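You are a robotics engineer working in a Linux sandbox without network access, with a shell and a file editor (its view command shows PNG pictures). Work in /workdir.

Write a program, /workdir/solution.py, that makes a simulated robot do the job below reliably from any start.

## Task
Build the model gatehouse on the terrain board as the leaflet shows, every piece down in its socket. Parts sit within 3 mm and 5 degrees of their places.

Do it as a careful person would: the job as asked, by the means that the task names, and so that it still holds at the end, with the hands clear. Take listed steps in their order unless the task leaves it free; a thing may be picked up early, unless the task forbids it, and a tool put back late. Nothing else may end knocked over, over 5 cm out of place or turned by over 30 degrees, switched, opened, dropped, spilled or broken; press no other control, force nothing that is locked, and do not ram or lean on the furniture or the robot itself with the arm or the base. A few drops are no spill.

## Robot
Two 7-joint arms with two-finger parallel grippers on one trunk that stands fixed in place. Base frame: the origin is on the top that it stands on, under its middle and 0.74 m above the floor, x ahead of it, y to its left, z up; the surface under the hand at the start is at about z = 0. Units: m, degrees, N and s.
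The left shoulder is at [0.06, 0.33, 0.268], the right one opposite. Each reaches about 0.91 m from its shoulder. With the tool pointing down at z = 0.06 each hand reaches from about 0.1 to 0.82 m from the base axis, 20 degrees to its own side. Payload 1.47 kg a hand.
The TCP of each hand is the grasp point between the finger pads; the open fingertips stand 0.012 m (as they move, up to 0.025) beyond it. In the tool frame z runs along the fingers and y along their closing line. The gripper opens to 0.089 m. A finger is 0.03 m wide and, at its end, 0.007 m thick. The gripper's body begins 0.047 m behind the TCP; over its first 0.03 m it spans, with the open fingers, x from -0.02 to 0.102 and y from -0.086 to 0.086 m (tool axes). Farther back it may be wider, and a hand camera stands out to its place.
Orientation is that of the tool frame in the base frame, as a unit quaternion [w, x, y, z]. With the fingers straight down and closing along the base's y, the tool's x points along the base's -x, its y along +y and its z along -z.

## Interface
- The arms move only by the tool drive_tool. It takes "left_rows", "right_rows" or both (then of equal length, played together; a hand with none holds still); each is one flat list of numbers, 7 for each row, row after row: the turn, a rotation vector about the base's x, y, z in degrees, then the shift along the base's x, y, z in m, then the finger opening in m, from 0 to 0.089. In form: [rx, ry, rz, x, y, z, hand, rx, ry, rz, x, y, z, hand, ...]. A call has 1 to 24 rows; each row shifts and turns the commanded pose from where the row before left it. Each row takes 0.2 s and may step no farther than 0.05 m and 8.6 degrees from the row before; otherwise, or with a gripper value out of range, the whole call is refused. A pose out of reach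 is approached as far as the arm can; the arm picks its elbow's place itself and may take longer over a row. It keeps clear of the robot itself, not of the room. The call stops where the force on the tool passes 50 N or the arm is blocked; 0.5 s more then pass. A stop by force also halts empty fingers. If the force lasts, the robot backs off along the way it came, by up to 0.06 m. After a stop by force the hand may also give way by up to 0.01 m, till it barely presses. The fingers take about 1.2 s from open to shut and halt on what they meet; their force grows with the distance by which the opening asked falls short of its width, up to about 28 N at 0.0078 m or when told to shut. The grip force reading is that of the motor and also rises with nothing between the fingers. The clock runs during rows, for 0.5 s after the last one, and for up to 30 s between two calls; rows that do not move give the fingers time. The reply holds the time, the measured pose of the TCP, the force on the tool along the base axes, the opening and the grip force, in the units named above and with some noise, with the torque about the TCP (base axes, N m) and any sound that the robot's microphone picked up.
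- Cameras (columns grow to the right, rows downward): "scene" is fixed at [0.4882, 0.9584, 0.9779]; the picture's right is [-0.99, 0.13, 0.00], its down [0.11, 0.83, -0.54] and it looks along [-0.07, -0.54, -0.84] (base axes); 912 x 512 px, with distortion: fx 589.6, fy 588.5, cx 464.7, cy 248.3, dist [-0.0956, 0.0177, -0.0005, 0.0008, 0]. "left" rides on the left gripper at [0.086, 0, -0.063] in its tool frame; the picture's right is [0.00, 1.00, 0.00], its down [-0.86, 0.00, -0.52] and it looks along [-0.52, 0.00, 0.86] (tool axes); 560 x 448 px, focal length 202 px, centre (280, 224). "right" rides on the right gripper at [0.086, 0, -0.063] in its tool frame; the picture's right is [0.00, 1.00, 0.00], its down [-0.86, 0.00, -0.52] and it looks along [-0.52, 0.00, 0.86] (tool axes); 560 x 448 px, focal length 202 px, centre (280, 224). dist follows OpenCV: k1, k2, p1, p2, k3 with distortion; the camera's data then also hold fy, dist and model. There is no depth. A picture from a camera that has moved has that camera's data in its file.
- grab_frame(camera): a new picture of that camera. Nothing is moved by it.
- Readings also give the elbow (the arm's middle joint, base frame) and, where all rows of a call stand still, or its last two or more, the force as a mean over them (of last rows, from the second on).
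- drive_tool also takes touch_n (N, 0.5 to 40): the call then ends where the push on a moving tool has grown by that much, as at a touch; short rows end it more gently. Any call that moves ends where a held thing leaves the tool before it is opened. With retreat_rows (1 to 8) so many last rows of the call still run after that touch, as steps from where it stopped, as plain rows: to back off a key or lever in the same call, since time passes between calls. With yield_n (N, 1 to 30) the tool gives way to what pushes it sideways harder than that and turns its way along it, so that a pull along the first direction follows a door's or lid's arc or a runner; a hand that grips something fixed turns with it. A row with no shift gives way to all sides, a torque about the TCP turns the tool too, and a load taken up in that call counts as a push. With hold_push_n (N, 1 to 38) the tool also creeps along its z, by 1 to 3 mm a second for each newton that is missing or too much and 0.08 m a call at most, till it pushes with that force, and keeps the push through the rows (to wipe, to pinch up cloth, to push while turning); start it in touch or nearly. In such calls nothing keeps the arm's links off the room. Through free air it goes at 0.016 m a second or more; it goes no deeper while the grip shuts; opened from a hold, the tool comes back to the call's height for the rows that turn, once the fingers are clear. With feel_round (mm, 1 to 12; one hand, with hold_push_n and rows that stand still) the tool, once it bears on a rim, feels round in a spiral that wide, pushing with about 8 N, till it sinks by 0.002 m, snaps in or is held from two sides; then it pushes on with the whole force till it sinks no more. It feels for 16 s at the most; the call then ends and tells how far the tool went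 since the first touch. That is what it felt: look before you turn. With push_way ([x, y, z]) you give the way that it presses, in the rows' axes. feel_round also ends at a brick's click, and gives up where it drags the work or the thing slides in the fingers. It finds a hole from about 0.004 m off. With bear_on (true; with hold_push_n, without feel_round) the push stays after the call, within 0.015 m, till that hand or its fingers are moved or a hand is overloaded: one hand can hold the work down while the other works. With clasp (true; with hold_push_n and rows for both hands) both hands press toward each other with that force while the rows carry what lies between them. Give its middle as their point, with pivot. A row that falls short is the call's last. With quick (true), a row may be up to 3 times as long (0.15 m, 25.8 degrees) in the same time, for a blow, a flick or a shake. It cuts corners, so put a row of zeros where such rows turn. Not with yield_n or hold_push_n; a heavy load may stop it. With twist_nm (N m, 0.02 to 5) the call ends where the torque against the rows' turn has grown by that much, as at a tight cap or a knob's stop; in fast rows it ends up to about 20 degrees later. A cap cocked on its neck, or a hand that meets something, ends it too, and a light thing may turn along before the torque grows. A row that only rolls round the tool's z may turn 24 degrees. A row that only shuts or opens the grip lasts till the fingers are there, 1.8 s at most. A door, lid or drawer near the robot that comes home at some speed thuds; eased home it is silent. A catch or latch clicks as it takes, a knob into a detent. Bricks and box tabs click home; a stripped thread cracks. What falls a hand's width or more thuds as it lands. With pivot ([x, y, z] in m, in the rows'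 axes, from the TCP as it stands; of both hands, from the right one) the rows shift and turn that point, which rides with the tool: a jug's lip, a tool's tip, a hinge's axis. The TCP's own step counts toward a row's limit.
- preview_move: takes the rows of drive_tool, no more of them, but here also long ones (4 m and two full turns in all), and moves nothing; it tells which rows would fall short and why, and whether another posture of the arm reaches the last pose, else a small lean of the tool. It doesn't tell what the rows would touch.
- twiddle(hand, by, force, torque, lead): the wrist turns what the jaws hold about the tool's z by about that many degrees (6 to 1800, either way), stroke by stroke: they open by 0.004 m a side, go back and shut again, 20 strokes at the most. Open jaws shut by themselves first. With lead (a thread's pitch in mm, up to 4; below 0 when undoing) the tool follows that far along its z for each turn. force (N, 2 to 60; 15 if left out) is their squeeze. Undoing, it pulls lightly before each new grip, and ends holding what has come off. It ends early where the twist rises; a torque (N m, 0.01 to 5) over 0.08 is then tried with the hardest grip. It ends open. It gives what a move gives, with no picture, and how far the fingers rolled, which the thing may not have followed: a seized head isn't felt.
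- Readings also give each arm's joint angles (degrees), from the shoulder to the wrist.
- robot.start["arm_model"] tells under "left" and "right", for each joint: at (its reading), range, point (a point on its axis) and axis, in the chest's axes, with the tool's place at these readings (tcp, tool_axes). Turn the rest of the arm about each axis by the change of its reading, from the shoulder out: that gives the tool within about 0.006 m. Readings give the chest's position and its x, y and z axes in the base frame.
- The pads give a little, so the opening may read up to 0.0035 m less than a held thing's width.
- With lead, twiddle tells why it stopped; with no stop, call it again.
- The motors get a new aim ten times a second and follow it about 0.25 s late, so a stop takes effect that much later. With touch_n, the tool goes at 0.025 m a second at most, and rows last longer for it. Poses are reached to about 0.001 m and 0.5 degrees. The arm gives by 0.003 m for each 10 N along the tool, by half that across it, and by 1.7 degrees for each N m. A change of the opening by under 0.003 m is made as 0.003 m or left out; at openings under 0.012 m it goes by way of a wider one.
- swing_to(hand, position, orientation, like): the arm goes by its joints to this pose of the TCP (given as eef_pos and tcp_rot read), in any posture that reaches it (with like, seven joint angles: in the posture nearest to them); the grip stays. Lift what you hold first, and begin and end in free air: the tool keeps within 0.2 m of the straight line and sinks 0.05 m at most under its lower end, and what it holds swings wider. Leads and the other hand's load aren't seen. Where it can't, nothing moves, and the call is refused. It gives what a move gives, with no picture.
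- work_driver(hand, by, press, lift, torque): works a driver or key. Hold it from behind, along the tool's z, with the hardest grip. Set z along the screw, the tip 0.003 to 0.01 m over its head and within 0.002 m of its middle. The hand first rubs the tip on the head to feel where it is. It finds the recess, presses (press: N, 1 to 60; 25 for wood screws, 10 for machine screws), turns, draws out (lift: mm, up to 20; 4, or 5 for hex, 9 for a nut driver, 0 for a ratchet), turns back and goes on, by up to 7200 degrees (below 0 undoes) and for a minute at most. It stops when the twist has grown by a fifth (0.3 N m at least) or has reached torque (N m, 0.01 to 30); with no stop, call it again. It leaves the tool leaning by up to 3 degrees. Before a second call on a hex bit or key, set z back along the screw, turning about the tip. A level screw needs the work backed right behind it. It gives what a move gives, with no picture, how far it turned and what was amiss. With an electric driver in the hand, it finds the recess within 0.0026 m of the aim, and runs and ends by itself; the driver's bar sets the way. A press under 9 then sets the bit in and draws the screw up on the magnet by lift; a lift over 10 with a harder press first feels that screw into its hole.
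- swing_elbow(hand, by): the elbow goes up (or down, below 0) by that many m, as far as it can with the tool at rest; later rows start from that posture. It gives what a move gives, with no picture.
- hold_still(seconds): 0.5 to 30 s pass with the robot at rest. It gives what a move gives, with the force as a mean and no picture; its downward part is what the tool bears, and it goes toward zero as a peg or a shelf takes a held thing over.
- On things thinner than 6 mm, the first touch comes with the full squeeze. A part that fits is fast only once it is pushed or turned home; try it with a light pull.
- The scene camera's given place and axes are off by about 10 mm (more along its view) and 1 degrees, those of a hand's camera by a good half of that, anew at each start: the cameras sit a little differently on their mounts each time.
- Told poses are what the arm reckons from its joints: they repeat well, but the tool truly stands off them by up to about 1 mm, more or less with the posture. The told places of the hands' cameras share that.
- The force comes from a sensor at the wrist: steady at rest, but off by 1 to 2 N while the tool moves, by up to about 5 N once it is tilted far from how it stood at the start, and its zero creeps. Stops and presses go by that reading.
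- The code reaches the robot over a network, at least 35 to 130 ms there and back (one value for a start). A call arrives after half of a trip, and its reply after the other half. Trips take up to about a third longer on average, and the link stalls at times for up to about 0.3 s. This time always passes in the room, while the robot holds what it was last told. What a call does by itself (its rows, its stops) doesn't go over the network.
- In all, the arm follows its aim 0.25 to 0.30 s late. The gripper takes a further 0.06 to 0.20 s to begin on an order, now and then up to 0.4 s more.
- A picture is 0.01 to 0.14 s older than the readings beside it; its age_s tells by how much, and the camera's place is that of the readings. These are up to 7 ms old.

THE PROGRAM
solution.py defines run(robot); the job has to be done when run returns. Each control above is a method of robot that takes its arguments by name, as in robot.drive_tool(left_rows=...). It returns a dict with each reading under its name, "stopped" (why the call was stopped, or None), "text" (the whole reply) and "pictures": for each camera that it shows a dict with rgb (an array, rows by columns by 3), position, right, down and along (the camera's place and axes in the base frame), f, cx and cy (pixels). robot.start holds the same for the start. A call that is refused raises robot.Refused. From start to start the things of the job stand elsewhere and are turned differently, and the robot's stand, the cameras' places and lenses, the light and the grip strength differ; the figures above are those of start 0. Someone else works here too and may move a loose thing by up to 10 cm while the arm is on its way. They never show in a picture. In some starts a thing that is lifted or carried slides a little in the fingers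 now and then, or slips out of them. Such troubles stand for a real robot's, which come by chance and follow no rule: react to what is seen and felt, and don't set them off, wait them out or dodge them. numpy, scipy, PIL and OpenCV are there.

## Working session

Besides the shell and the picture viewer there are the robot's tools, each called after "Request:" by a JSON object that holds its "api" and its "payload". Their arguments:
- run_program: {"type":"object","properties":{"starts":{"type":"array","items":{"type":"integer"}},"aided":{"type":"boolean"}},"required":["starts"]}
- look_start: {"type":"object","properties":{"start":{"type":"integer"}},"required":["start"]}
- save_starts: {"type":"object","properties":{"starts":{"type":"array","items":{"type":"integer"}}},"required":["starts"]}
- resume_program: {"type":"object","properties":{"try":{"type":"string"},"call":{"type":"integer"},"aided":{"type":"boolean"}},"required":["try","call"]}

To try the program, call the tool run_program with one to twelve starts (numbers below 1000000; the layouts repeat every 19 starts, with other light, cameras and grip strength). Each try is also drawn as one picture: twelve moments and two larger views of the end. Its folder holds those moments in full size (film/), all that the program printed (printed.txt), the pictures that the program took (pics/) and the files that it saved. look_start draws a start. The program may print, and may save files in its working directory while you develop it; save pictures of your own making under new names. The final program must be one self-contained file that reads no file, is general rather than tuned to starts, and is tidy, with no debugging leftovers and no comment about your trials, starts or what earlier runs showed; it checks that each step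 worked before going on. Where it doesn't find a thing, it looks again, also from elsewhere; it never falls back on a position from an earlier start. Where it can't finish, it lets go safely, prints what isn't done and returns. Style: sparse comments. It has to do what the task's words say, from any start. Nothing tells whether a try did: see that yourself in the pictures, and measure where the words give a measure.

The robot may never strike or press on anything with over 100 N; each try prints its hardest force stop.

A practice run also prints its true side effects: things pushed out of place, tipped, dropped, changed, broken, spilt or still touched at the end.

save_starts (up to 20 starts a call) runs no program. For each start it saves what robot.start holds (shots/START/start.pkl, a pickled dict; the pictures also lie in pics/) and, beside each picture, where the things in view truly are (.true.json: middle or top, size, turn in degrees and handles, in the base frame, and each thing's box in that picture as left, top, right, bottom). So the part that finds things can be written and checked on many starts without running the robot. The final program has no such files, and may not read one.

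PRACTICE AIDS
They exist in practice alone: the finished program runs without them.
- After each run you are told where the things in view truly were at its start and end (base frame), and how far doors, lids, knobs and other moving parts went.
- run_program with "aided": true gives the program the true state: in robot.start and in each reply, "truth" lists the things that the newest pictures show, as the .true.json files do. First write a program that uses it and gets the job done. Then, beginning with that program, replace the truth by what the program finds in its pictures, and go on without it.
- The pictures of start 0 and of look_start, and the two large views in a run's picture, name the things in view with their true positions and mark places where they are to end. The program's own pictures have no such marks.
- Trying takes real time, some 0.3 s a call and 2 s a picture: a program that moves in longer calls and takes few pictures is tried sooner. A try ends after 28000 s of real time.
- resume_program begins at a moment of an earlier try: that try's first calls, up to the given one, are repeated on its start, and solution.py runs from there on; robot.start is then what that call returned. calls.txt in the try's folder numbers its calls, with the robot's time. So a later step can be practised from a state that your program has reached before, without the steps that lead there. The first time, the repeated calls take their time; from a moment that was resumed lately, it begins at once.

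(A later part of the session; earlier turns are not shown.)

```bash
cd /workdir && cat src/c_kit.py src/d_vision.py
```

```text
# ---------------------------------------------------------------- the kit (sizes in mm)

def box(sx, sy, z0, z1, colour, x=0, y=0):
    return [(x - sx / 2, y - sy / 2, z0, x + sx / 2, y + sy / 2, z1, colour)]


def foot(sx, sy, top, colour, x=0, chamfer=1.2):
    return box(sx - 2 * chamfer, sy - 2 * chamfer, 0, chamfer, colour, x) + box(sx, sy, chamfer, top, colour, x)


def pierced(boxes, holes):
    """The boxes with upright holes (width, depth, x, y) cut through them."""
    for sx, sy, x, y in holes:
        rest = []
        for x0, y0, z0, x1, y1, z1, colour in boxes:
            a, b = np.clip([x - sx / 2, x + sx / 2], x0, x1)
            c, d = np.clip([y - sy / 2, y + sy / 2], y0, y1)
            around = [(x0, y0, a, y1), (b, y0, x1, y1), (a, y0, b, c), (a, d, b, y1)]
            rest += [(p, q, z0, r, s, z1, colour) for p, q, r, s in (around if a < b and c < d else [(x0, y0, x1, y1)])
                     if p < r and q < s]
        boxes = rest
    return boxes


class Shape:
    """A thing made of boxes that stands on z = 0 and looks the same in so many turns about z."""

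    def __init__(self, name, solid, paint=(), turns=2):
        self.name = name
        self.turns = pose(R=rot(2, np.arange(turns) * 2 * np.pi / turns))
        boxes = list(solid) + list(paint)
        self.lo, self.hi = (np.array([b[k:k + 3] for b in boxes], float) * MM for k in (0, 3))
        self.colours = np.array([list(COLOURS).index(b[6]) for b in boxes])
        self.body_colours = np.unique(self.colours[:len(solid)])
        lo, hi = self.lo[:len(solid)], self.hi[:len(solid)]
        self.solid, self.bounds = Solid.boxes(lo, hi), Solid.boxes(lo.min(0), hi.max(0))
        self.size, self.middle = hi.max(0) - lo.min(0), (lo.min(0) + hi.max(0)) / 2
        self.radius = length(self.size) / 2
        self.corners = np.array([c for ends in zip(lo, hi) for c in itertools.product(*zip(*ends))])
        share = (hi - lo).prod(1) / (hi - lo).prod(1).sum()
        self.balance = share @ (lo + hi) / 2
        random = np.random.default_rng(0)
        k = random.choice(len(lo), 200 if self.radius > 0.1 else 60, p=share)
        self.inner = lo[k] + (hi - lo)[k] * random.uniform(0.07, 0.93, (len(k), 3))

    @cached_property
    def edges(self):
        """Points along the outer edges, shuffled, and the edges' directions there."""
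        points, axes, eye = [], [], np.eye(3)
        for (lo, hi), axis in itertools.product(zip(self.lo, self.hi), range(3)):
            count = round((hi - lo)[axis] / max(2 * MM, self.radius / 50))
            spans = list(zip(lo, hi))
            spans[axis] = lo[axis] + (np.arange(count) + 0.5) / max(count, 1) * (hi - lo)[axis]
            points += itertools.product(*spans)
            axes += [axis] * (4 * count)
        points, axes = np.array(points), np.array(axes)
        beside = [points + (a * eye[axes - 1] + b * eye[axes - 2]) * 0.04 * MM for a in (-1, 1) for b in (-1, 1)]
        filled = sum(((p[:, None] >= self.lo) & (p[:, None] <= self.hi)).all(2).any(1) for p in beside)
        sharp = np.random.default_rng(0).permutation(np.flatnonzero(filled == 1))
        return points[sharp], eye[axes[sharp]]

    @cached_property
    def rests(self):
        """The ways it can lie on a flat top, upright first, each with its middle over the origin."""
        hull, downs = ConvexHull(self.corners), [-UP]
        for *down, offset in hull.equations[np.argsort(-hull.equations[:, :3] @ self.balance - hull.equations[:, 3])]:
            below = self.balance - np.multiply(down, np.dot(down, self.balance) + offset)
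            ring = np.cross(down, np.vstack([np.eye(3), -np.eye(3)])) * 1.5 * MM
            steady = ((below + ring) @ hull.equations[:, :3].T + hull.equations[:, 3]).max() < 1e-6
            if steady and (self.turns[:, :3, :3] @ down @ np.transpose(downs)).max() < np.cos(12 * DEG):
                downs.append(np.array(down))
        tips = [pose(R=Rotation.align_vectors([-UP], [down])[0].as_matrix()) for down in downs]
        return [pose((*-apply(T, self.middle)[:2], -apply(T, self.corners)[:, 2].min())) @ T for T in tips]

    def cast(self, origin, rays):
        """How far along each ray it is first hit, and on which box."""
        scale = (1 / np.where(np.abs(rays) < 1e-9, 1e-9, rays)).T.astype(np.float32)
        a, b = (scale[:, :, None] * (ends - origin).T[:, None].astype(np.float32) for ends in (self.lo, self.hi))
        enter, leave = np.minimum(a, b).max(0), np.maximum(a, b).min(0)
        enter[(enter > leave) | (enter < 0)] = np.inf
        return enter.min(1), enter.argmin(1)


class Thing:
    def __init__(self, shape, T):
        self.shape, self.T = shape, T

    @property
    def middle(self):
        return apply(self.T, self.shape.middle)

    @property
    def bounds(self):
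        return self.shape.bounds.at(self.T)

    def off(self, T):
        """Distance and angle from a pose, whichever way round it stands."""
        return min((apart(self.T, T @ turn) for turn in self.shape.turns), key=lambda off: off[1])


def storey(colour, top, windows):
    solid = (foot(40, 40, 7, colour) + box(52, 52, 7, top - 7, colour)
             + pierced(box(52, 52, top - 7, top, colour), [(41.2, 41.2, 0, 0)]))
    paint = [b for at, wide, z0, z1 in windows
             for b in box(wide, 52.3, z0, z1, 'black', x=at) + box(52.3, wide, z0, z1, 'black', y=at)]
    return Shape(f'{colour} storey', solid, paint, turns=4)


# Brightness, redness and yellowness (logarithms, against the table top), each with its spread.
COLOURS = {'wood': ((-0.05, 0, 0), (0.3, 0.05, 0.09)), 'beige': ((-0.28, 0.015, 0.02), (0.37, 0.045, 0.08)),
           'grey': ((-0.52, -0.14, -0.3), (0.4, 0.04, 0.07)), 'red': ((-0.85, 0.62, -0.14), (0.4, 0.13, 0.11)),
           'brown': ((-0.9, 0.17, 0.02), (0.36, 0.055, 0.14)), 'tan': ((-0.68, 0.14, 0.06), (0.36, 0.05, 0.11)),
           'yellow': ((-0.45, 0.08, 0.58), (0.4, 0.08, 0.22)), 'blue': ((-0.45, -0.44, -0.53), (0.4, 0.16, 0.16)),
           'black': ((-1.28, -0.06, -0.18), (0.4, 0.08, 0.14)), 'green': ((-0.48, -0.35, 0.18), (0.4, 0.1, 0.2)),
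           'sand': ((-0.22, -0.01, -0.06), (0.32, 0.05, 0.09)), 'white': ((0.05, -0.16, -0.29), (0.35, 0.06, 0.09))}

GREY = storey('grey', 57, [(0, 3, 18, 41)])
BEIGE = storey('beige', 47, [(-10, 6.5, 17.5, 33), (10, 6.5, 17.5, 33)])
BATTLEMENT = Shape('battlement', foot(40, 40, 7, 'grey') + box(57, 57, 7, 9, 'grey')
                   + pierced(box(57, 57, 9, 20, 'grey'), [(15.2, 15.2, 0, 0)])
                   + pierced(box(57, 57, 20, 29, 'grey'), [(47, 47, 0, 0), (10.5, 57, -11.25, 0), (10.5, 57, 11.25, 0),
                                                           (57, 10.5, 0, -11.25), (57, 10.5, 0, 11.25)]), turns=4)
ROOF = Shape('roof', foot(40, 40, 7, 'red') + box(57, 57, 7, 18, 'red')
             + [b for i in range(8) for b in box(51.5 - 6.3 * i, 51.5 - 6.3 * i, 18 + 5 * i, 23 + 5 * i, 'red')], turns=4)
WALL = Shape('curtain wall', foot(16, 74, 46, 'grey')
             + [b for y in (-31.5, -10.5, 10.5, 31.5) for b in box(16, 11, 46, 54, 'grey', y=y)])
ARCH = Shape('gate arch', pierced(box(78, 22, 47, 69, 'beige'), [(41.2, 5.2, 0, 0)])
             + [b for s in (-1, 1) for b in box(22.8, 22, 7, 47, 'beige', x=27.6 * s) + foot(14, 16, 7, 'beige', x=30 * s)])
PORTCULLIS = Shape('portcullis', box(40, 4, 67, 80, 'black')
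                   + [b for i in range(5) for b in box(2.7, 4, 0, 67, 'black', x=9.25 * (i - 2))]
                   + [b for i in range(6) for b in box(39.7, 4, 4.9 + 11.1 * i, 7.3 + 11.1 * i, 'black')])
BANNER = Shape('banner', foot(14, 14, 14, 'brown') + box(3.5, 3.5, 14, 78, 'brown') + box(26, 5, 38, 70, 'yellow')
               + box(29.5, 5, 70, 73, 'brown'), box(7.5, 5.3, 38, 70, 'blue'))
CHEST = Shape('chest', foot(34, 22, 22, 'brown', chamfer=2) + box(32.4, 20, 22, 27.3, 'brown'),
              [b for x in (-11, 0, 11) for b in box(2.5, 22.3, 9, 22, 'yellow', x=x) + box(2.5, 20.3, 22, 27.6, 'yellow', x=x)])
BRIDGE = Shape('bridge', foot(40, 64, 5.7, 'brown') + [b for x in (-18, 18) for b in box(4, 64, 5.7, 17, 'brown', x=x)])
BLOCK = Shape('slotted block', box(60, 40, 0, 4, 'tan') + pierced(box(60, 40, 4, 24, 'tan'), [(42, 5, 0, 0)]))
IN_BLOCK = pose((0, 0, 4 * MM))
LEAFLET = Shape('leaflet', box(420, 1, 0, 292, 'white'), turns=1)
LEAFLET_LEAN = pose((0, -0.0965, 0), rot(0, -25 * DEG))
LEAFLET_STAND = Solid.boxes(np.array([-0.21, 0, 0]), np.array([0.21, 0.1, 0.265])).at(inverse(LEAFLET_LEAN))

BOARD_TOP = 22
SOCKETS = [(35.2, 23.2, 0, 65), (41.2, 65.2, 0, -62)] + [
    socket for s in (-1, 1) for socket in ((17.2, 75.2, 68 * s, 58), (41.2, 41.2, 68 * s, -10), (15.2, 17.2, 30 * s, -10))]
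BOARD = Shape('board', box(254, 214, 0, 14, 'black') + pierced(box(250, 210, 14, BOARD_TOP, 'green'), SOCKETS),
              box(41.2, 65.2, 14, 18, 'blue', y=-62)
              + pierced(box(250, 34, 22, 22.1, 'blue', y=-63) + box(100, 96.5, 22, 22.1, 'sand', y=48.25)
                        + box(36, 105, 22, 22.1, 'sand', y=-52.5), SOCKETS), turns=1)

# The leaflet's steps: each piece, its place on the board (seen from the moat) and how deep it goes in.
Step = namedtuple('Step', 'shape place depth')
STEPS = [Step(shape, pose(np.array(place) * MM), depth * MM) for shape, place, depth in [
    (CHEST, (0, 65, 14), 8), (WALL, (-68, 58, 14), 8), (WALL, (68, 58, 14), 8),
    (ARCH, (0, -10, 15), 7), (PORTCULLIS, (0, -10, 22), 62),
    (GREY, (-68, -10, 15), 7), (GREY, (68, -10, 15), 7), (BEIGE, (-68, -10, 65), 7), (BEIGE, (68, -10, 65), 7),
    (BATTLEMENT, (-68, -10, 105), 7), (BEIGE, (68, -10, 105), 7),
    (BANNER, (-68, -10, 114), 11), (ROOF, (68, -10, 145), 7), (BRIDGE, (0, -62, 18), 4)]]
# ---------------------------------------------------------------- seeing

TABLE_RGB = np.array([180.0, 150.0, 104.0])
DIRECTIONS = 8
KERNEL = np.ones((5, 5), np.uint8)
BALL = unit(np.array([p for p in itertools.product((-1.0, 0, 1), repeat=3) if any(p)]))


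def tint(rgb):
    r, g, b = np.moveaxis(np.log(rgb + 6.0) - np.log(TABLE_RGB + 6), -1, 0)
    return np.stack([(r + g + b) / 3, r - g, g - b], -1)


def likeness_table():
    tints = tint(np.stack(np.meshgrid(*[np.arange(2, 256, 4)] * 3, indexing='ij'), -1).reshape(-1, 3))
    grain = 0.012 * np.exp(-tints[:, :1])
    miss = [(((tints - mean) / np.hypot(spread, grain)) ** 2).sum(1) for mean, spread in COLOURS.values()]
    return (1 / (1 + (np.array(miss) / 7) ** 3)).astype(np.float32)


LIKENESS = likeness_table()


def camera_pose(picture):
    axes = np.transpose([picture[k] for k in ('right', 'down', 'along')])
    return pose(picture['position'], Rotation.from_matrix(axes).as_matrix())


class Camera:
    def __init__(self):
        self.fix, self.slack = np.eye(4), 0.007
        self.wood = TABLE_RGB


class View:
    """One picture of a hand's camera, free of colour cast, with the robot masked out."""

    def __init__(self, picture, camera, tool, own, robot):
        self.camera, self.told, self.tool = camera, camera_pose(picture), tool
        self.focal, self.centre = picture['f'], np.array([picture['cx'], picture['cy']]) - 0.5
        rgb = picture['rgb']
        self.depth = self.depth_of(robot, rgb.shape[:2])
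        self.depth = np.where(np.isinf(self.depth_of(own.at(tool), rgb.shape[:2])), self.depth, self.finger_depth())
        self.depth[:3] = self.depth[-3:] = self.depth[:, :3] = self.depth[:, -3:] = 0
        self.free = np.isinf(self.depth)
        rgb = cv2.GaussianBlur(rgb.astype(np.float32), (0, 0), 0.6)
        pixels = rgb[self.free][::7]
        bright, red, yellow = tint(pixels).T
        wood = (bright > -0.7) & (np.abs(red) < 0.15) & (np.abs(yellow - 0.05) < 0.2)
        if wood.sum() > 2000:
            camera.wood = np.median(pixels[wood], 0)
        self.rgb = rgb * (TABLE_RGB / camera.wood).astype(np.float32)
        self.codes = (np.clip(self.rgb, 0, 255).astype(np.int32) >> 2) @ np.array([4096, 64, 1], np.int32)

    @property
    def T(self):
        return self.told @ self.camera.fix

    def depth_of(self, robot, size):
        """How far each pixel sees before the robot may be in the way."""
        depth = np.full(size, np.inf, np.float32)
        hulls = [apply(F, np.sign(BALL) * half + BALL * pad * 1.1)
                 for F, half, pad in zip(inverse(self.T) @ robot.frames[0], robot.halves, robot.pads)]
        for points in sorted(hulls, key=lambda points: -points[:, 2].min()):
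            if points[:, 2].max() > 0.01:
                uv = points[:, :2] / np.maximum(points[:, 2:], 0.01) * self.focal + self.centre
                cv2.fillConvexPoly(depth, cv2.convexHull(uv.round().astype(np.int32)), max(points[:, 2].min(), 0))
        return np.where(cv2.erode(np.isinf(depth).astype(np.uint8), KERNEL), np.inf, cv2.erode(depth, KERNEL))

    def finger_depth(self):
        """For each row, how far it is to the side of the fingers that faces the camera."""
        x, _, z = (inverse(self.tool) @ self.T)[:3]
        slopes = (np.arange(len(self.depth))[:, None] - self.centre[1]) / self.focal
        depth = (x[3] - 0.016) / np.maximum(-x[2] - slopes * x[1], 0.1)
        return (depth * (z[3] + depth * (z[2] + slopes * z[1]) > -0.038)).astype(np.float32)

    def project(self, points):
        T = self.T
        seen = (points - T[:3, 3]) @ T[:3, :3]
        return np.where(seen[..., 2:] > 0.01, seen[..., :2] / np.maximum(seen[..., 2:], 0.01) * self.focal + self.centre, -9)

    def pixel(self, points):
        """Row and column of each point, and whether it lies in the picture and before the robot."""
        uv, T = np.clip(self.project(points) + 0.5, 0, np.subtract(self.free.shape[::-1], 1)).astype(np.int32), self.T
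        pixel = uv[..., 1], uv[..., 0]
        return pixel, np.abs(points @ T[:3, 2] - T[:3, 3] @ T[:3, 2]) < self.depth[pixel]

    def shows(self, points, things=()):
        seen, eye = self.pixel(points)[1], self.T[:3, 3]
        rays = points - eye
        for thing in things:
            k = np.flatnonzero(seen & (length(np.cross(unit(rays), thing.middle - eye)) < thing.shape.radius))
            if len(k):
                hit = thing.shape.cast(apply(inverse(thing.T), eye), rays[k] @ thing.T[:3, :3])[0]
                seen[k] = hit > 1 - 0.5 * MM / length(rays[k])
        return seen

    def like(self, colour):
        return LIKENESS[list(COLOURS).index(colour)][self.codes]

    def normals(self, points, tangents):
        along = unit(self.project(points + tangents * 1e-4) - self.project(points))
        return along[:, ::-1] * [-1, 1]

    @cached_property
    def edge_maps(self):
        """For each direction, how clear an edge across it runs near each pixel."""
        level = cv2.blur(self.rgb.mean(2), (5, 5)) + 25
        gx, gy = (cv2.Sobel(self.rgb, -1, *d) / (8 * level[..., None]) for d in ((1, 0), (0, 1)))
        a, b = (cv2.GaussianBlur(m.mean(2), (0, 0), 0.7) for m in (gx * gx - gy * gy, 2 * gx * gy))
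        power = np.hypot(a, b) + 1e-9
        maps = []
        for angle in np.arange(DIRECTIONS) * 2 * np.pi / DIRECTIONS:
            aligned = np.maximum(a * np.cos(angle) + b * np.sin(angle), 0) / power
            clear = cv2.GaussianBlur((power / (power + 0.025 ** 2) * aligned ** 3).astype(np.float32), (0, 0), 0.8)
            maps.append((clear * 255).astype(np.uint8))
        return np.array(maps)

    @cached_property
    def clutter(self):
        """How unlike the bare table each pixel is, by its colour or by the edges round it."""
        edges = cv2.GaussianBlur(np.where(self.free, self.edge_maps.max(0), 0).astype(np.float32), (0, 0), 3) / 255
        return np.maximum(1 - self.like('wood'), np.clip(4 * edges - 0.4, 0, 1))

    def nearest_edges(self, uv, normals, reach):
        """Offset along each normal to the clearest edge within reach pixels, and its contrast."""
        steps = np.arange(-reach - 1.5, reach + 1.6, 0.5)
        line = uv[:, None] + steps[:, None] * normals[:, None]
        profile = sum(cv2.remap(self.rgb, (line + side * normals[:, None, ::-1] * [-1, 1]).astype(np.float32), None,
                                cv2.INTER_CUBIC, borderMode=cv2.BORDER_REPLICATE) for side in (-1, 0, 1)) / 3
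        slope = length(profile[:, 2:] - profile[:, :-2]) / (1.7 * (profile.mean((1, 2))[:, None] + 25))
        before, at, after, steps = slope[:, :-2], slope[:, 1:-1], slope[:, 2:], steps[2:-2]
        worth = np.sqrt(at) * ((at > before) & (at >= after)) * np.exp(-(steps / reach) ** 2)
        k = np.arange(len(uv)), worth.argmax(1)
        fraction = (before[k] - after[k]) / np.minimum(2 * (before[k] - 2 * at[k] + after[k]), -1e-9)
        return steps[k[1]] + 0.5 * np.clip(fraction, -1, 1), np.where(worth[k] > 0, at[k], 0)


def visible_edges(view, thing, others=(), limit=None):
    points, tangents = (a[:limit] for a in thing.shape.edges)
    points, tangents = apply(thing.T, points), tangents @ thing.T[:3, :3].T
    seen = view.shows(points, [thing, *others])
    seen &= np.abs((unit(points - view.T[:3, 3]) * tangents).sum(1)) < 0.97
    return points[seen], tangents[seen]


def visible_faces(view, thing):
    eye = apply(inverse(thing.T), view.T[:3, 3])
    rays = thing.shape.inner - eye
    hit, k = thing.shape.cast(eye, rays)
    return apply(thing.T, eye + rays * np.minimum(hit, 1)[:, None]), thing.shape.colours[k]


def share_seen(view, thing, others):
    return view.shows(visible_faces(view, thing)[0], others).mean()


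def best_views(views, point, things=(), count=4):
    """The nearest views that show the surroundings of a point."""
    probes = point + BALL * [0.025, 0.025, 0.005]
    views = sorted(views, key=lambda view: length(view.T[:3, 3] - point))
    return list(itertools.islice((view for view in views if view.shows(probes, things).mean() > 0.7), count))


def search(shape, starts, offsets, views, others=()):
    """Tries each start pose at each offset; gives the best pose of each start, the likeliest first."""
    found = []
    for T in starts:
        thing, score = Thing(shape, T), np.zeros(len(offsets))
        for view in views:
            points, tangents = visible_edges(view, thing, others, 450 if shape.radius > 0.1 else 200)
            if len(points):
                normals = view.normals(points, tangents)
                way = np.round(np.arctan2(normals[:, 1], normals[:, 0]) / np.pi * DIRECTIONS).astype(int) % DIRECTIONS
                pixel, seen = view.pixel(points + offsets[:, None])
                score += np.where(seen, view.edge_maps[(way, *pixel)], 60).sum(1) / (255 * (len(points) + 3))
            points, colours = visible_faces(view, thing)
            pixel, seen = view.pixel(points + offsets[:, None])
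            seen &= view.shows(points, others) if others else True
            score += 0.7 * np.where(seen, LIKENESS[colours, view.codes[pixel]], 0.3).mean(1)
        found.append((score.max() / len(views), pose(offsets[score.argmax()]) @ T))
    return sorted(found, key=lambda f: -f[0])


def spun(rest, point, span=2 * np.pi, step=10 * DEG):
    return pose(point, rot(2, np.arange(0, span - 1e-6, step))) @ rest


def patch(span, step):
    steps = np.arange(-span, span + 1e-6, step)
    return grid(steps, steps).reshape(-1, 3)


def cube(span, step):
    return (patch(span, step)[:, None] + np.outer(np.arange(-span, span + 1e-6, step), UP)).reshape(-1, 3)


def align(things, views, others, pivot, spread, reaches=(5, 3, 2, 1.5)):
    """The motion that lays the things' edges on those in the views.

    spread is how far they may be off: degrees about and mm along the axes of the pivot."""
    spread = np.multiply(spread, [DEG] * 3 + [MM] * 3)
    edges = [[np.vstack(a) for a in zip(*(visible_edges(view, t, [o for o in (*things, *others) if o is not t])
                                          for t in things))] for view in views]
    total = np.zeros(6)
    for reach in reaches:
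        motion, rows = pivot @ twist(total) @ inverse(pivot), [np.zeros((0, 8))]
        for view, (points, tangents) in zip(views, edges):
            if len(points):
                points = apply(motion, points)
                uv, normals = view.project(points), view.normals(points, tangents @ motion[:3, :3].T)
                offset, contrast = view.nearest_edges(uv, normals, reach)
                pull = np.stack([((view.project(points + axis * 1e-5) - uv) * normals).sum(1) * 1e5
                                 for axis in pivot[:3, :3].T], 1)
                rows.append(np.column_stack([np.cross(apply(inverse(pivot), points), pull), pull, offset,
                                             contrast ** 2 / (contrast ** 2 + 0.03 ** 2)]))
        rows = np.vstack(rows)
        J, offset, trust, step = rows[:, :6] * spread, rows[:, 6], rows[:, 7], np.zeros(6)
        for tolerance in reach * np.array([1, 0.6, 0.4, 0.3, 0.3]):
            weight = trust / (1 + ((offset - J @ step) / tolerance) ** 2) ** 2 / tolerance ** 2 / 8
            step = np.linalg.solve((J.T * weight) @ J + np.eye(6), (J.T * weight) @ offset - total / (spread + 1e-12))
        total += step * spread
    return pivot @ twist(total) @ inverse(pivot)


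def settle(thing, views, others, spread=(0, 0, 10, 8, 8, 0), reaches=(5, 3, 2, 1.5)):
    """The thing where the views show it, by default shifted and turned on its level."""
    return Thing(thing.shape, align([thing], views, others, pose(thing.middle), spread, reaches) @ thing.T)


def evidence(thing, views, others=()):
    """How well the views bear a thing out, from 0 to 1, by its edges and its colours."""
    edge, colour = [np.zeros(12)], [np.zeros(2)]
    for view in views:
        points, tangents = visible_edges(view, thing, others)
        if len(points):
            offset, contrast = view.nearest_edges(view.project(points), view.normals(points, tangents), 2)
            pixel = view.focal / length(thing.middle - view.T[:3, 3]) * MM
            edge.append(contrast ** 2 / (contrast ** 2 + 0.02 ** 2) / (1 + (offset / np.hypot(0.7, 0.6 * pixel)) ** 4))
        points, colours = visible_faces(view, thing)
        colour.append(LIKENESS[colours, view.codes[view.pixel(points)[0]]][view.shows(points, others)])
    return np.hstack(edge).mean(), np.hstack(colour).mean()


def peaks(heat, spacing, floor, count):
    """Cells that top their surroundings, the highest first."""
    tops = np.argwhere((heat == ndimage.maximum_filter(heat, spacing)) & (heat > floor))
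    return [tuple(cell) for cell in tops[np.argsort(-heat[tuple(tops.T)])][:count]]


def on_plane(views, cells, measure, things=(), reach=1.3):
    """Mean of a measure of each view over the cells, nearer views counting more, and the weight behind it."""
    total, weight = np.zeros(cells.shape[:-1]), np.zeros(cells.shape[:-1])
    for view in views:
        distance = length(cells - view.T[:3, 3])
        near = distance < reach
        pixel = view.pixel(cells[near])[0]
        share = view.shows(cells[near], things) * view.free[pixel] * (view.focal / distance[near] / 600) ** 2
        total[near] += share * measure(view)[pixel]
        weight[near] += share
    return total / (weight + 1e-9), weight
```

```bash
cd /workdir && cat src/e_motion.py src/g_plan.py
```

```text
# ---------------------------------------------------------------- moving

MARGIN = 0.016
LEVERS = np.array([0.6, 0.6, 0.4, 0.55, 0.3, 0.3, 0.13])
FOLDED = np.radians([[-20, 0, 115, 0, 85], [10, 0, 95, 0, 75]])


class Refusal(Trouble):
    """The robot would not make a move."""


class Dropped(Trouble):
    def __init__(self, piece):
        super().__init__(f'the {piece.shape.name} slipped out of the fingers')
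        self.piece = piece


class Arms:
    """Moves the two arms, one at a time, and knows what they hold."""

    def __init__(self, robot):
        self.robot, self.state = robot, robot.start
        self.cameras = {hand: Camera() for hand in HANDS}
        self.asked = dict.fromkeys(HANDS, WIDE_OPEN)
        self.held = dict.fromkeys(HANDS)
        self.grasped = 0.0
        self.aimed = {hand: self.tool(hand) for hand in HANDS}
        self.trails = {hand: [self.joints(hand)] for hand in HANDS}
        self.random = np.random.default_rng(0)

    def tool(self, hand):
        return pose(self.state[hand + '_eef_pos'], Rotation.from_quat(np.roll(self.state[hand + '_tcp_rot'], -1)).as_matrix())

    def joints(self, hand):
        return np.radians(self.state[hand + '_joint angles']) * JOINT_SIGN[hand]

    def opening(self, hand):
        return np.array(self.state[hand + '_grip_width'])

    def force(self, hand):
        return np.array(self.state[hand + '_contact_force'])

    def loaded_gripper(self, hand):
        solid = gripper(self.opening(hand))
        return solid + self.held[hand].bounds if self.held[hand] else solid

    def body(self, hand, q=None):
        frames = link_frames(hand, self.joints(hand) if q is None else q)
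        return Solid.join([STANDS[hand], *link_solids(hand, frames), self.loaded_gripper(hand).at(frames[-1])])

    def view(self, hand, picture=None):
        picture = picture or self.robot.grab_frame(camera=hand)['pictures'][hand]
        camera, own = self.cameras[hand], PALM + fingers(self.opening(hand))
        robot = Solid.join([MAST, self.body(OTHER[hand]), STANDS[hand], *link_solids(hand, link_frames(hand, self.joints(hand))[:2])])
        return View(picture, camera, self.tool(hand), Solid(own.frames, own.halves, camera.slack), robot)

    def call(self, control, **arguments):
        try:
            self.state = getattr(self.robot, control)(**arguments)
        except self.robot.Refused as refusal:
            raise Refusal(f'the robot refused a move ({refusal})') from None
        stopped = self.state['stopped'] or ''
        for hand, held in self.held.items():
            if held and ('left the tool' in stopped or self.opening(hand) < 0.4 * self.grasped):
                self.held[hand] = None
                raise Dropped(Thing(held.shape, self.tool(hand) @ held.T))
        return stopped

    def pause(self):
        self.call('hold_still', seconds=0.5)

    def grip(self, hand, opening):
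        self.asked[hand] = float(opening)
        self.call('drive_tool', **{hand + '_rows': [0.0] * 6 + [self.asked[hand]]})

    def drive(self, hand, *goals, step=0.02, **options):
        """Leads the tool straight from goal to goal and tells what stopped it, if anything."""
        start = self.aimed[hand]
        if np.greater(apart(start, self.tool(hand)), (2 * MM, 1.5 * DEG)).any():
            start = self.tool(hand)
        rows = []
        for here, goal in zip((start, *goals), goals):
            turn, shift = np.degrees(turn_between(here, goal)), goal[:3, 3] - here[:3, 3]
            count = int(max(length(shift) / step, length(turn) / 5)) + 1
            rows += [[*map(float, turn / count), *map(float, shift / count), self.asked[hand]]] * count
        for k in range(0, len(rows), 24):
            if stopped := self.call('drive_tool', **{hand + '_rows': sum(rows[k:k + 24], [])}, **options):
                break
        self.aimed[hand] = self.tool(hand) if stopped else between(goals[-1], self.tool(hand), 0.3)
        return stopped

    def gaps(self, hand, q, world):
        frames = link_frames(hand, q)
        tool = self.loaded_gripper(hand).at(frames[-1])
        return np.minimum(arm_gap(hand, frames, tool, world) - 0.004, tool.gap(world))

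    def route(self, hand, goal, world):
        """Postures between which the joints can go straight, from here to the goal."""
        ends = np.array([self.joints(hand), goal])
        tools, end_gaps = link_frames(hand, ends)[-1], self.gaps(hand, ends, world)

        def clear(a, b):
            q = np.linspace(a, b, int(np.abs(b - a) @ LEVERS / 0.02) + 2)
            eased = end_gaps - MM + 0.05 * np.abs(q[:, None] - ends) @ LEVERS
            return all((self.gaps(hand, q[k::4], world) >= np.minimum(eased[k::4].min(1), MARGIN)).all()
                       for k in (2, 0, 1, 3) if k < len(q))

        if clear(*ends):
            return ends[1:]
        nodes, q = [], ends
        for height in (0.03, 0.06, 0.1, 0.16, 0.24):
            q, _ = follow(hand, q, raised(tools, height))
            nodes += list(q)
        nodes += [np.r_[a, folded, b] for a in ends[:, 0] for b in ends[:, 6] for folded in FOLDED]
        nodes += self.trails[hand][-12:]
        pairs, share = self.random.choice(nodes, (2, 90)), self.random.random((90, 1))
        nodes = np.vstack([nodes, pairs[0] * share + pairs[1] * (1 - share) + self.random.normal(0, 0.3, (90, 7))])
        nodes = np.vstack([ends, nodes[within_limits(nodes) & (self.gaps(hand, nodes, world) > MARGIN)]])
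        cost = length((nodes[:, None] - nodes) * LEVERS) + 0.05
        checked = set()
        for _ in range(600):
            before, path = dijkstra(cost, indices=1, return_predecessors=True)[1], [0]
            if before[0] < 0:
                break
            while path[-1] != 1:
                path.append(before[path[-1]])
            for i, j in zip(path, path[1:]):
                if (i, j) not in checked and not clear(nodes[i], nodes[j]):
                    cost[i, j] = cost[j, i] = 0
                    break
                checked.add((i, j))
            else:
                return nodes[path[1:]]
        raise Trouble('there is no clear way')

    def swing(self, hand, start, goal):
        tools = link_frames(hand, np.linspace(start, goal, 9))[-1]
        way = tools[:, :3, 3]
        bowed = length(way - np.linspace(way[0], way[-1], 9)).max() > 0.08 or way[:, 2].min() < way[[0, -1], 2].min() - 0.02
        stride, stopped = np.abs(goal - start).max(), None
        if not bowed and stride < 120 * DEG:
            with suppress(*[Refusal] * int(stride > 15 * DEG)):
                stopped = self.call('swing_to', hand=hand, position=way[-1].tolist(),
                                    orientation=np.roll(Rotation.from_matrix(tools[-1, :3, :3]).as_quat(), 1).tolist(),
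                                    like=(np.degrees(goal) * JOINT_SIGN[hand]).tolist())
        if stopped is None:
            self.swing(hand, start, (start + goal) / 2)
            return self.swing(hand, (start + goal) / 2, goal)
        self.aimed[hand] = between(tools[-1], self.tool(hand), 0.3)
        off = max(length(a[:3, 3] - b[:3, 3]) for a, b in zip(link_frames(hand, goal), link_frames(hand, self.joints(hand))))
        if stopped or off > 0.04:
            raise Trouble(f'the arm did not get where it should ({stopped})')

    def go(self, hand, goal, world):
        for q in self.route(hand, goal, world):
            self.swing(hand, self.joints(hand), q)
            self.trails[hand].append(q)




# ---------------------------------------------------------------- choosing how to take a piece

PAD = grid(np.arange(-16.5, 17, 3) * MM, np.arange(-46.5, 2, 3) * MM)[..., :2]
LEEWAY, RELEASE, TOUCHING = 0.018, 0.008, 0.0015


Grasps = namedtuple('Grasps', 'tools widths depths costs kinds')
Reach = namedtuple('Reach', 'cost empty laden')
Move = namedtuple('Move', 'cost hand source take target leave')


@lru_cache(None)
def grasps(shape):
    """All ways to pinch a shape, once for each of its turns. A depth tells how far the hand has to back out."""
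    lo, hi = (shape.solid.frames[0, :, :3, 3] + sign * shape.solid.halves for sign in (-1, 1))
    cells = grid(*[np.arange(-150, 151) * MM] * 2)[:, :, None, :2] + 0.1 * MM
    firm = (np.abs(PAD[..., 0]) < 0.014) & (PAD[..., 1] < -MM) & (PAD[..., 1] > -0.03)
    found = []
    for axis in range(4 // len(shape.turns)):
        plane = [1 - axis, 2]
        widths = (((cells > lo[:, plane]) & (cells < hi[:, plane])).all(-1) * 2 * hi[:, axis]).max(-1)
        step = min(0.004, shape.size[1 - axis] / 3)
        span = round((shape.size[1 - axis] / 2 + 0.012) / step)
        tips = grid(np.arange(-span, span + 1) * step, np.arange(-0.0185, shape.size[2] + 0.02, 0.004))[..., :2].reshape(-1, 2)
        for pitch in np.arange(0, 360, 15) * DEG:
            R = rot(2, (1 - axis) * np.pi / 2) @ rot(1, pitch) @ TOOL_DOWN
            points = tips[:, None, None] + PAD @ R[plane][:, [0, 2]].T
            met = widths[tuple(np.moveaxis(np.round(points / MM).astype(int) + 150, -1, 0))]
            width = met.max((1, 2))
            touch = firm & (met > width[:, None, None] - 0.5 * MM)
            k = np.flatnonzero((width > 0) & (touch.sum((1, 2)) >= 3))
            width, touch, points, count = width[k], touch[k], points[k], touch[k].sum((1, 2))
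            centre = (points * touch[..., None]).sum((1, 2)) / count[:, None]
            spread = (length(points - centre[:, None, None]) * touch).sum((1, 2)) / count
            lever = length((centre - shape.balance[plane]) * [1, 0.3])
            tip = tips[k] @ np.eye(3)[plane]
            tools = pose(tip - np.outer(tip_reach(width), R[:, 2]), R)
            depth = tip @ R[:, 2] - (shape.corners @ R[:, 2]).min()
            overlap = (touch * -PAD[..., 1]).max((1, 2))
            cost = ((0.004 + 0.3 * lever) / spread + 6 / count + 0.003 / overlap + 3 * depth
                    + 8 * np.maximum(width - 0.06, 0) + 2 * (width < 0.008))
            good = (gripper(width + RELEASE).at(tools).gap(shape.solid, 0.004) > 0.003) & (cost < (5 if step == 0.004 else 10))
            found.append([a[good] for a in (tools, width, depth + 0.008, cost, np.full(len(k), len(found)))])
    tools, widths, depths, costs, kinds = (np.concatenate(a) for a in zip(*found))
    return Grasps(np.vstack(shape.turns[:, None] @ tools), *(np.tile(a, len(shape.turns)) for a in (widths, depths, costs)),
                  np.hstack([kinds + turn * len(found) for turn in range(len(shape.turns))]))


def rise(solid, world):
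    """How far a solid has to go up to be well clear."""
    heights = np.arange(0.01, 0.25, 0.01)
    return heights[np.argmax(np.r_[solid.at(pose(np.outer(heights, UP))).gap(world)[:-1], 1] > MARGIN + 0.002)]


class Station:
    """A place at which a piece is taken or left, and the grasps that have room there."""

    def __init__(self, table, piece, but, play):
        self.table, self.piece, self.grasps = table, piece, grasps(piece.shape)
        self.room, self.aloft = table.room(but, -TOUCHING), table.room(but)
        self.tools = piece.T @ self.grasps.tools
        self.openings = np.minimum(self.grasps.widths + play, WIDE_OPEN)
        self.slant = 2.5 * (1 + self.tools[:, 2, 2])
        k = np.flatnonzero(self.slant < 2.6)
        k = k[fingers(self.grasps.widths[k]).at(self.tools[k]).gap(self.room, 0.003) > 0.002]
        gap = gripper(self.openings[k]).at(self.tools[k]).gap(self.room, 0.008)
        self.costs = np.full(len(self.tools), np.inf)
        self.costs[k] = np.where(gap > 0.002, self.slant[k] + 0.6 * (1 - gap / 0.008) ** 2, np.inf)
        k = np.flatnonzero(np.isfinite(self.costs))
        eyes = (self.tools[k] @ np.r_[CAMERA, 1])[:, :3]
        for point in apply(piece.T, piece.shape.inner[:8]) + 0.012 * UP:
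            self.costs[k] += 0.25 * table.hides(point, eyes, but)
        for tool in table.bad_tools:
            self.costs += 2 * ((length((self.tools - tool)[:, :3, 3]) < 0.03) & (length(turn_between(self.tools, tool)) < 20 * DEG))
        self.reach = lru_cache(None)(self.reach)

    def reach(self, hand, k):
        """The best way for an arm to get there with this grasp: its postures aloft, empty and laden."""
        tool, q = self.tools[k], postures(hand, self.tools[k])
        if not len(q):
            return None
        empty, laden = gripper(self.openings[k]), gripper(self.grasps.widths[k]).at(tool) + self.piece.bounds
        away, lift = backed(tool, self.grasps.depths[k]), rise(laden, self.aloft)
        ways = ([tool, backed(tool, self.grasps.depths[k] / 2), away,
                 raised(away, rise(empty.at(away), self.aloft + self.piece.bounds))],
                [raised(tool, share * lift) for share in (0.33, 0.67, 1)])
        if empty.at(np.vstack(ways)).gap(self.room).min() < 0.002:
            return None
        q, other = q[np.argsort(strain(q))[:24:2]], self.table.other_arm(hand)
        cost, ends = np.zeros(len(q)), [q] * 2
        for n, way in enumerate(ways):
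            for T in way:
                ends[n], arrived = follow(hand, ends[n], T)
                frames = link_frames(hand, ends[n])
                solid = empty.at(frames[-1])
                gap = np.minimum(arm_gap(hand, frames, solid, self.room + other), solid.gap(other))
                tight = 2 * (1 - gap / 0.03) ** 2 + 2000 * np.maximum(0.009 - gap, 0)
                cost = np.maximum(cost, np.where(arrived & (gap > 0.003), strain(ends[n]) + tight, np.inf))
                if cost.min() == np.inf:
                    return None
        return Reach(cost.min(), *(end[cost.argmin()] for end in ends))


def best_move(source, target):
    """The best way to carry a piece from one station to another, if there is any."""
    ways, options, best = source.grasps, [], None
    count = len(ways.tools)
    for shift in range(0, count, count // len(source.piece.shape.turns)):
        cost = ways.costs + source.costs + np.roll(target.costs, -shift)
        order = np.argsort(cost)[:np.isfinite(cost).sum()]
        options += [(cost[k], k, (k + shift) % count) for k in order[np.unique(ways.kinds[order], return_index=True)[1]]]
    for (cost, take, leave), hand in itertools.product(sorted(options), HANDS):
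        if best and cost + 0.3 > best.cost:
            break
        if len(postures(hand, source.tools[take])) and (end := target.reach(hand, leave)) and (start := source.reach(hand, take)):
            cost += 0.5 * (start.cost + end.cost) + 0.3 * length((start.laden - end.laden) * LEVERS)
            cost += 0.3 * (hand != source.table.active)
            if not best or cost < best.cost:
                best = Move(cost, hand, source, take, target, leave)
    return best


def free_stations(table, piece):
    """Places on the table at which a piece can be left for a while, the roomiest and handiest first."""
    shape, cells = piece.shape, table.open_top(0.06) & (length(TABLE - table.board.middle) < 0.47)
    room = np.zeros(cells.shape)
    room[cells] = Solid(pose(TABLE[cells] + 0.02 * UP)[:, None], 0.0).gap(table.room([piece], -1), 0.11)
    awkward = np.abs(np.array([length(TABLE - SHOULDER[hand]) for hand in HANDS]) - 0.53)
    worth = 1 + room - 0.2 * awkward.min(0) - 0.1 * awkward.max(0) - 0.05 * length(TABLE - piece.middle)
    spots = peaks(worth * (room > shape.radius + 0.01), 15, 0, 6)
    for rest, spot in itertools.product(shape.rests, spots):
        for T in spun(rest, TABLE[spot], 2 * np.pi / (len(shape.turns) if abs(rest[2, 2]) > 0.99 else 1), 45 * DEG):
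            yield Station(table, Thing(shape, T), [piece], RELEASE)


def detour(source, goal):
    """A move to a place on the table from which the piece gets to its goal, or at least to some new place."""
    whole, half = [], []
    for station in free_stations(source.table, source.piece):
        if move := best_move(source, station):
            if onward := best_move(station, goal) if goal else move:
                whole.append(move._replace(cost=move.cost + onward.cost))
            half.append(move._replace(cost=move.cost + 100 + 5 * source.table.arms.random.random()))
            if len(whole) > 3:
                break
    return min(whole + half, key=lambda move: move.cost, default=None)
```

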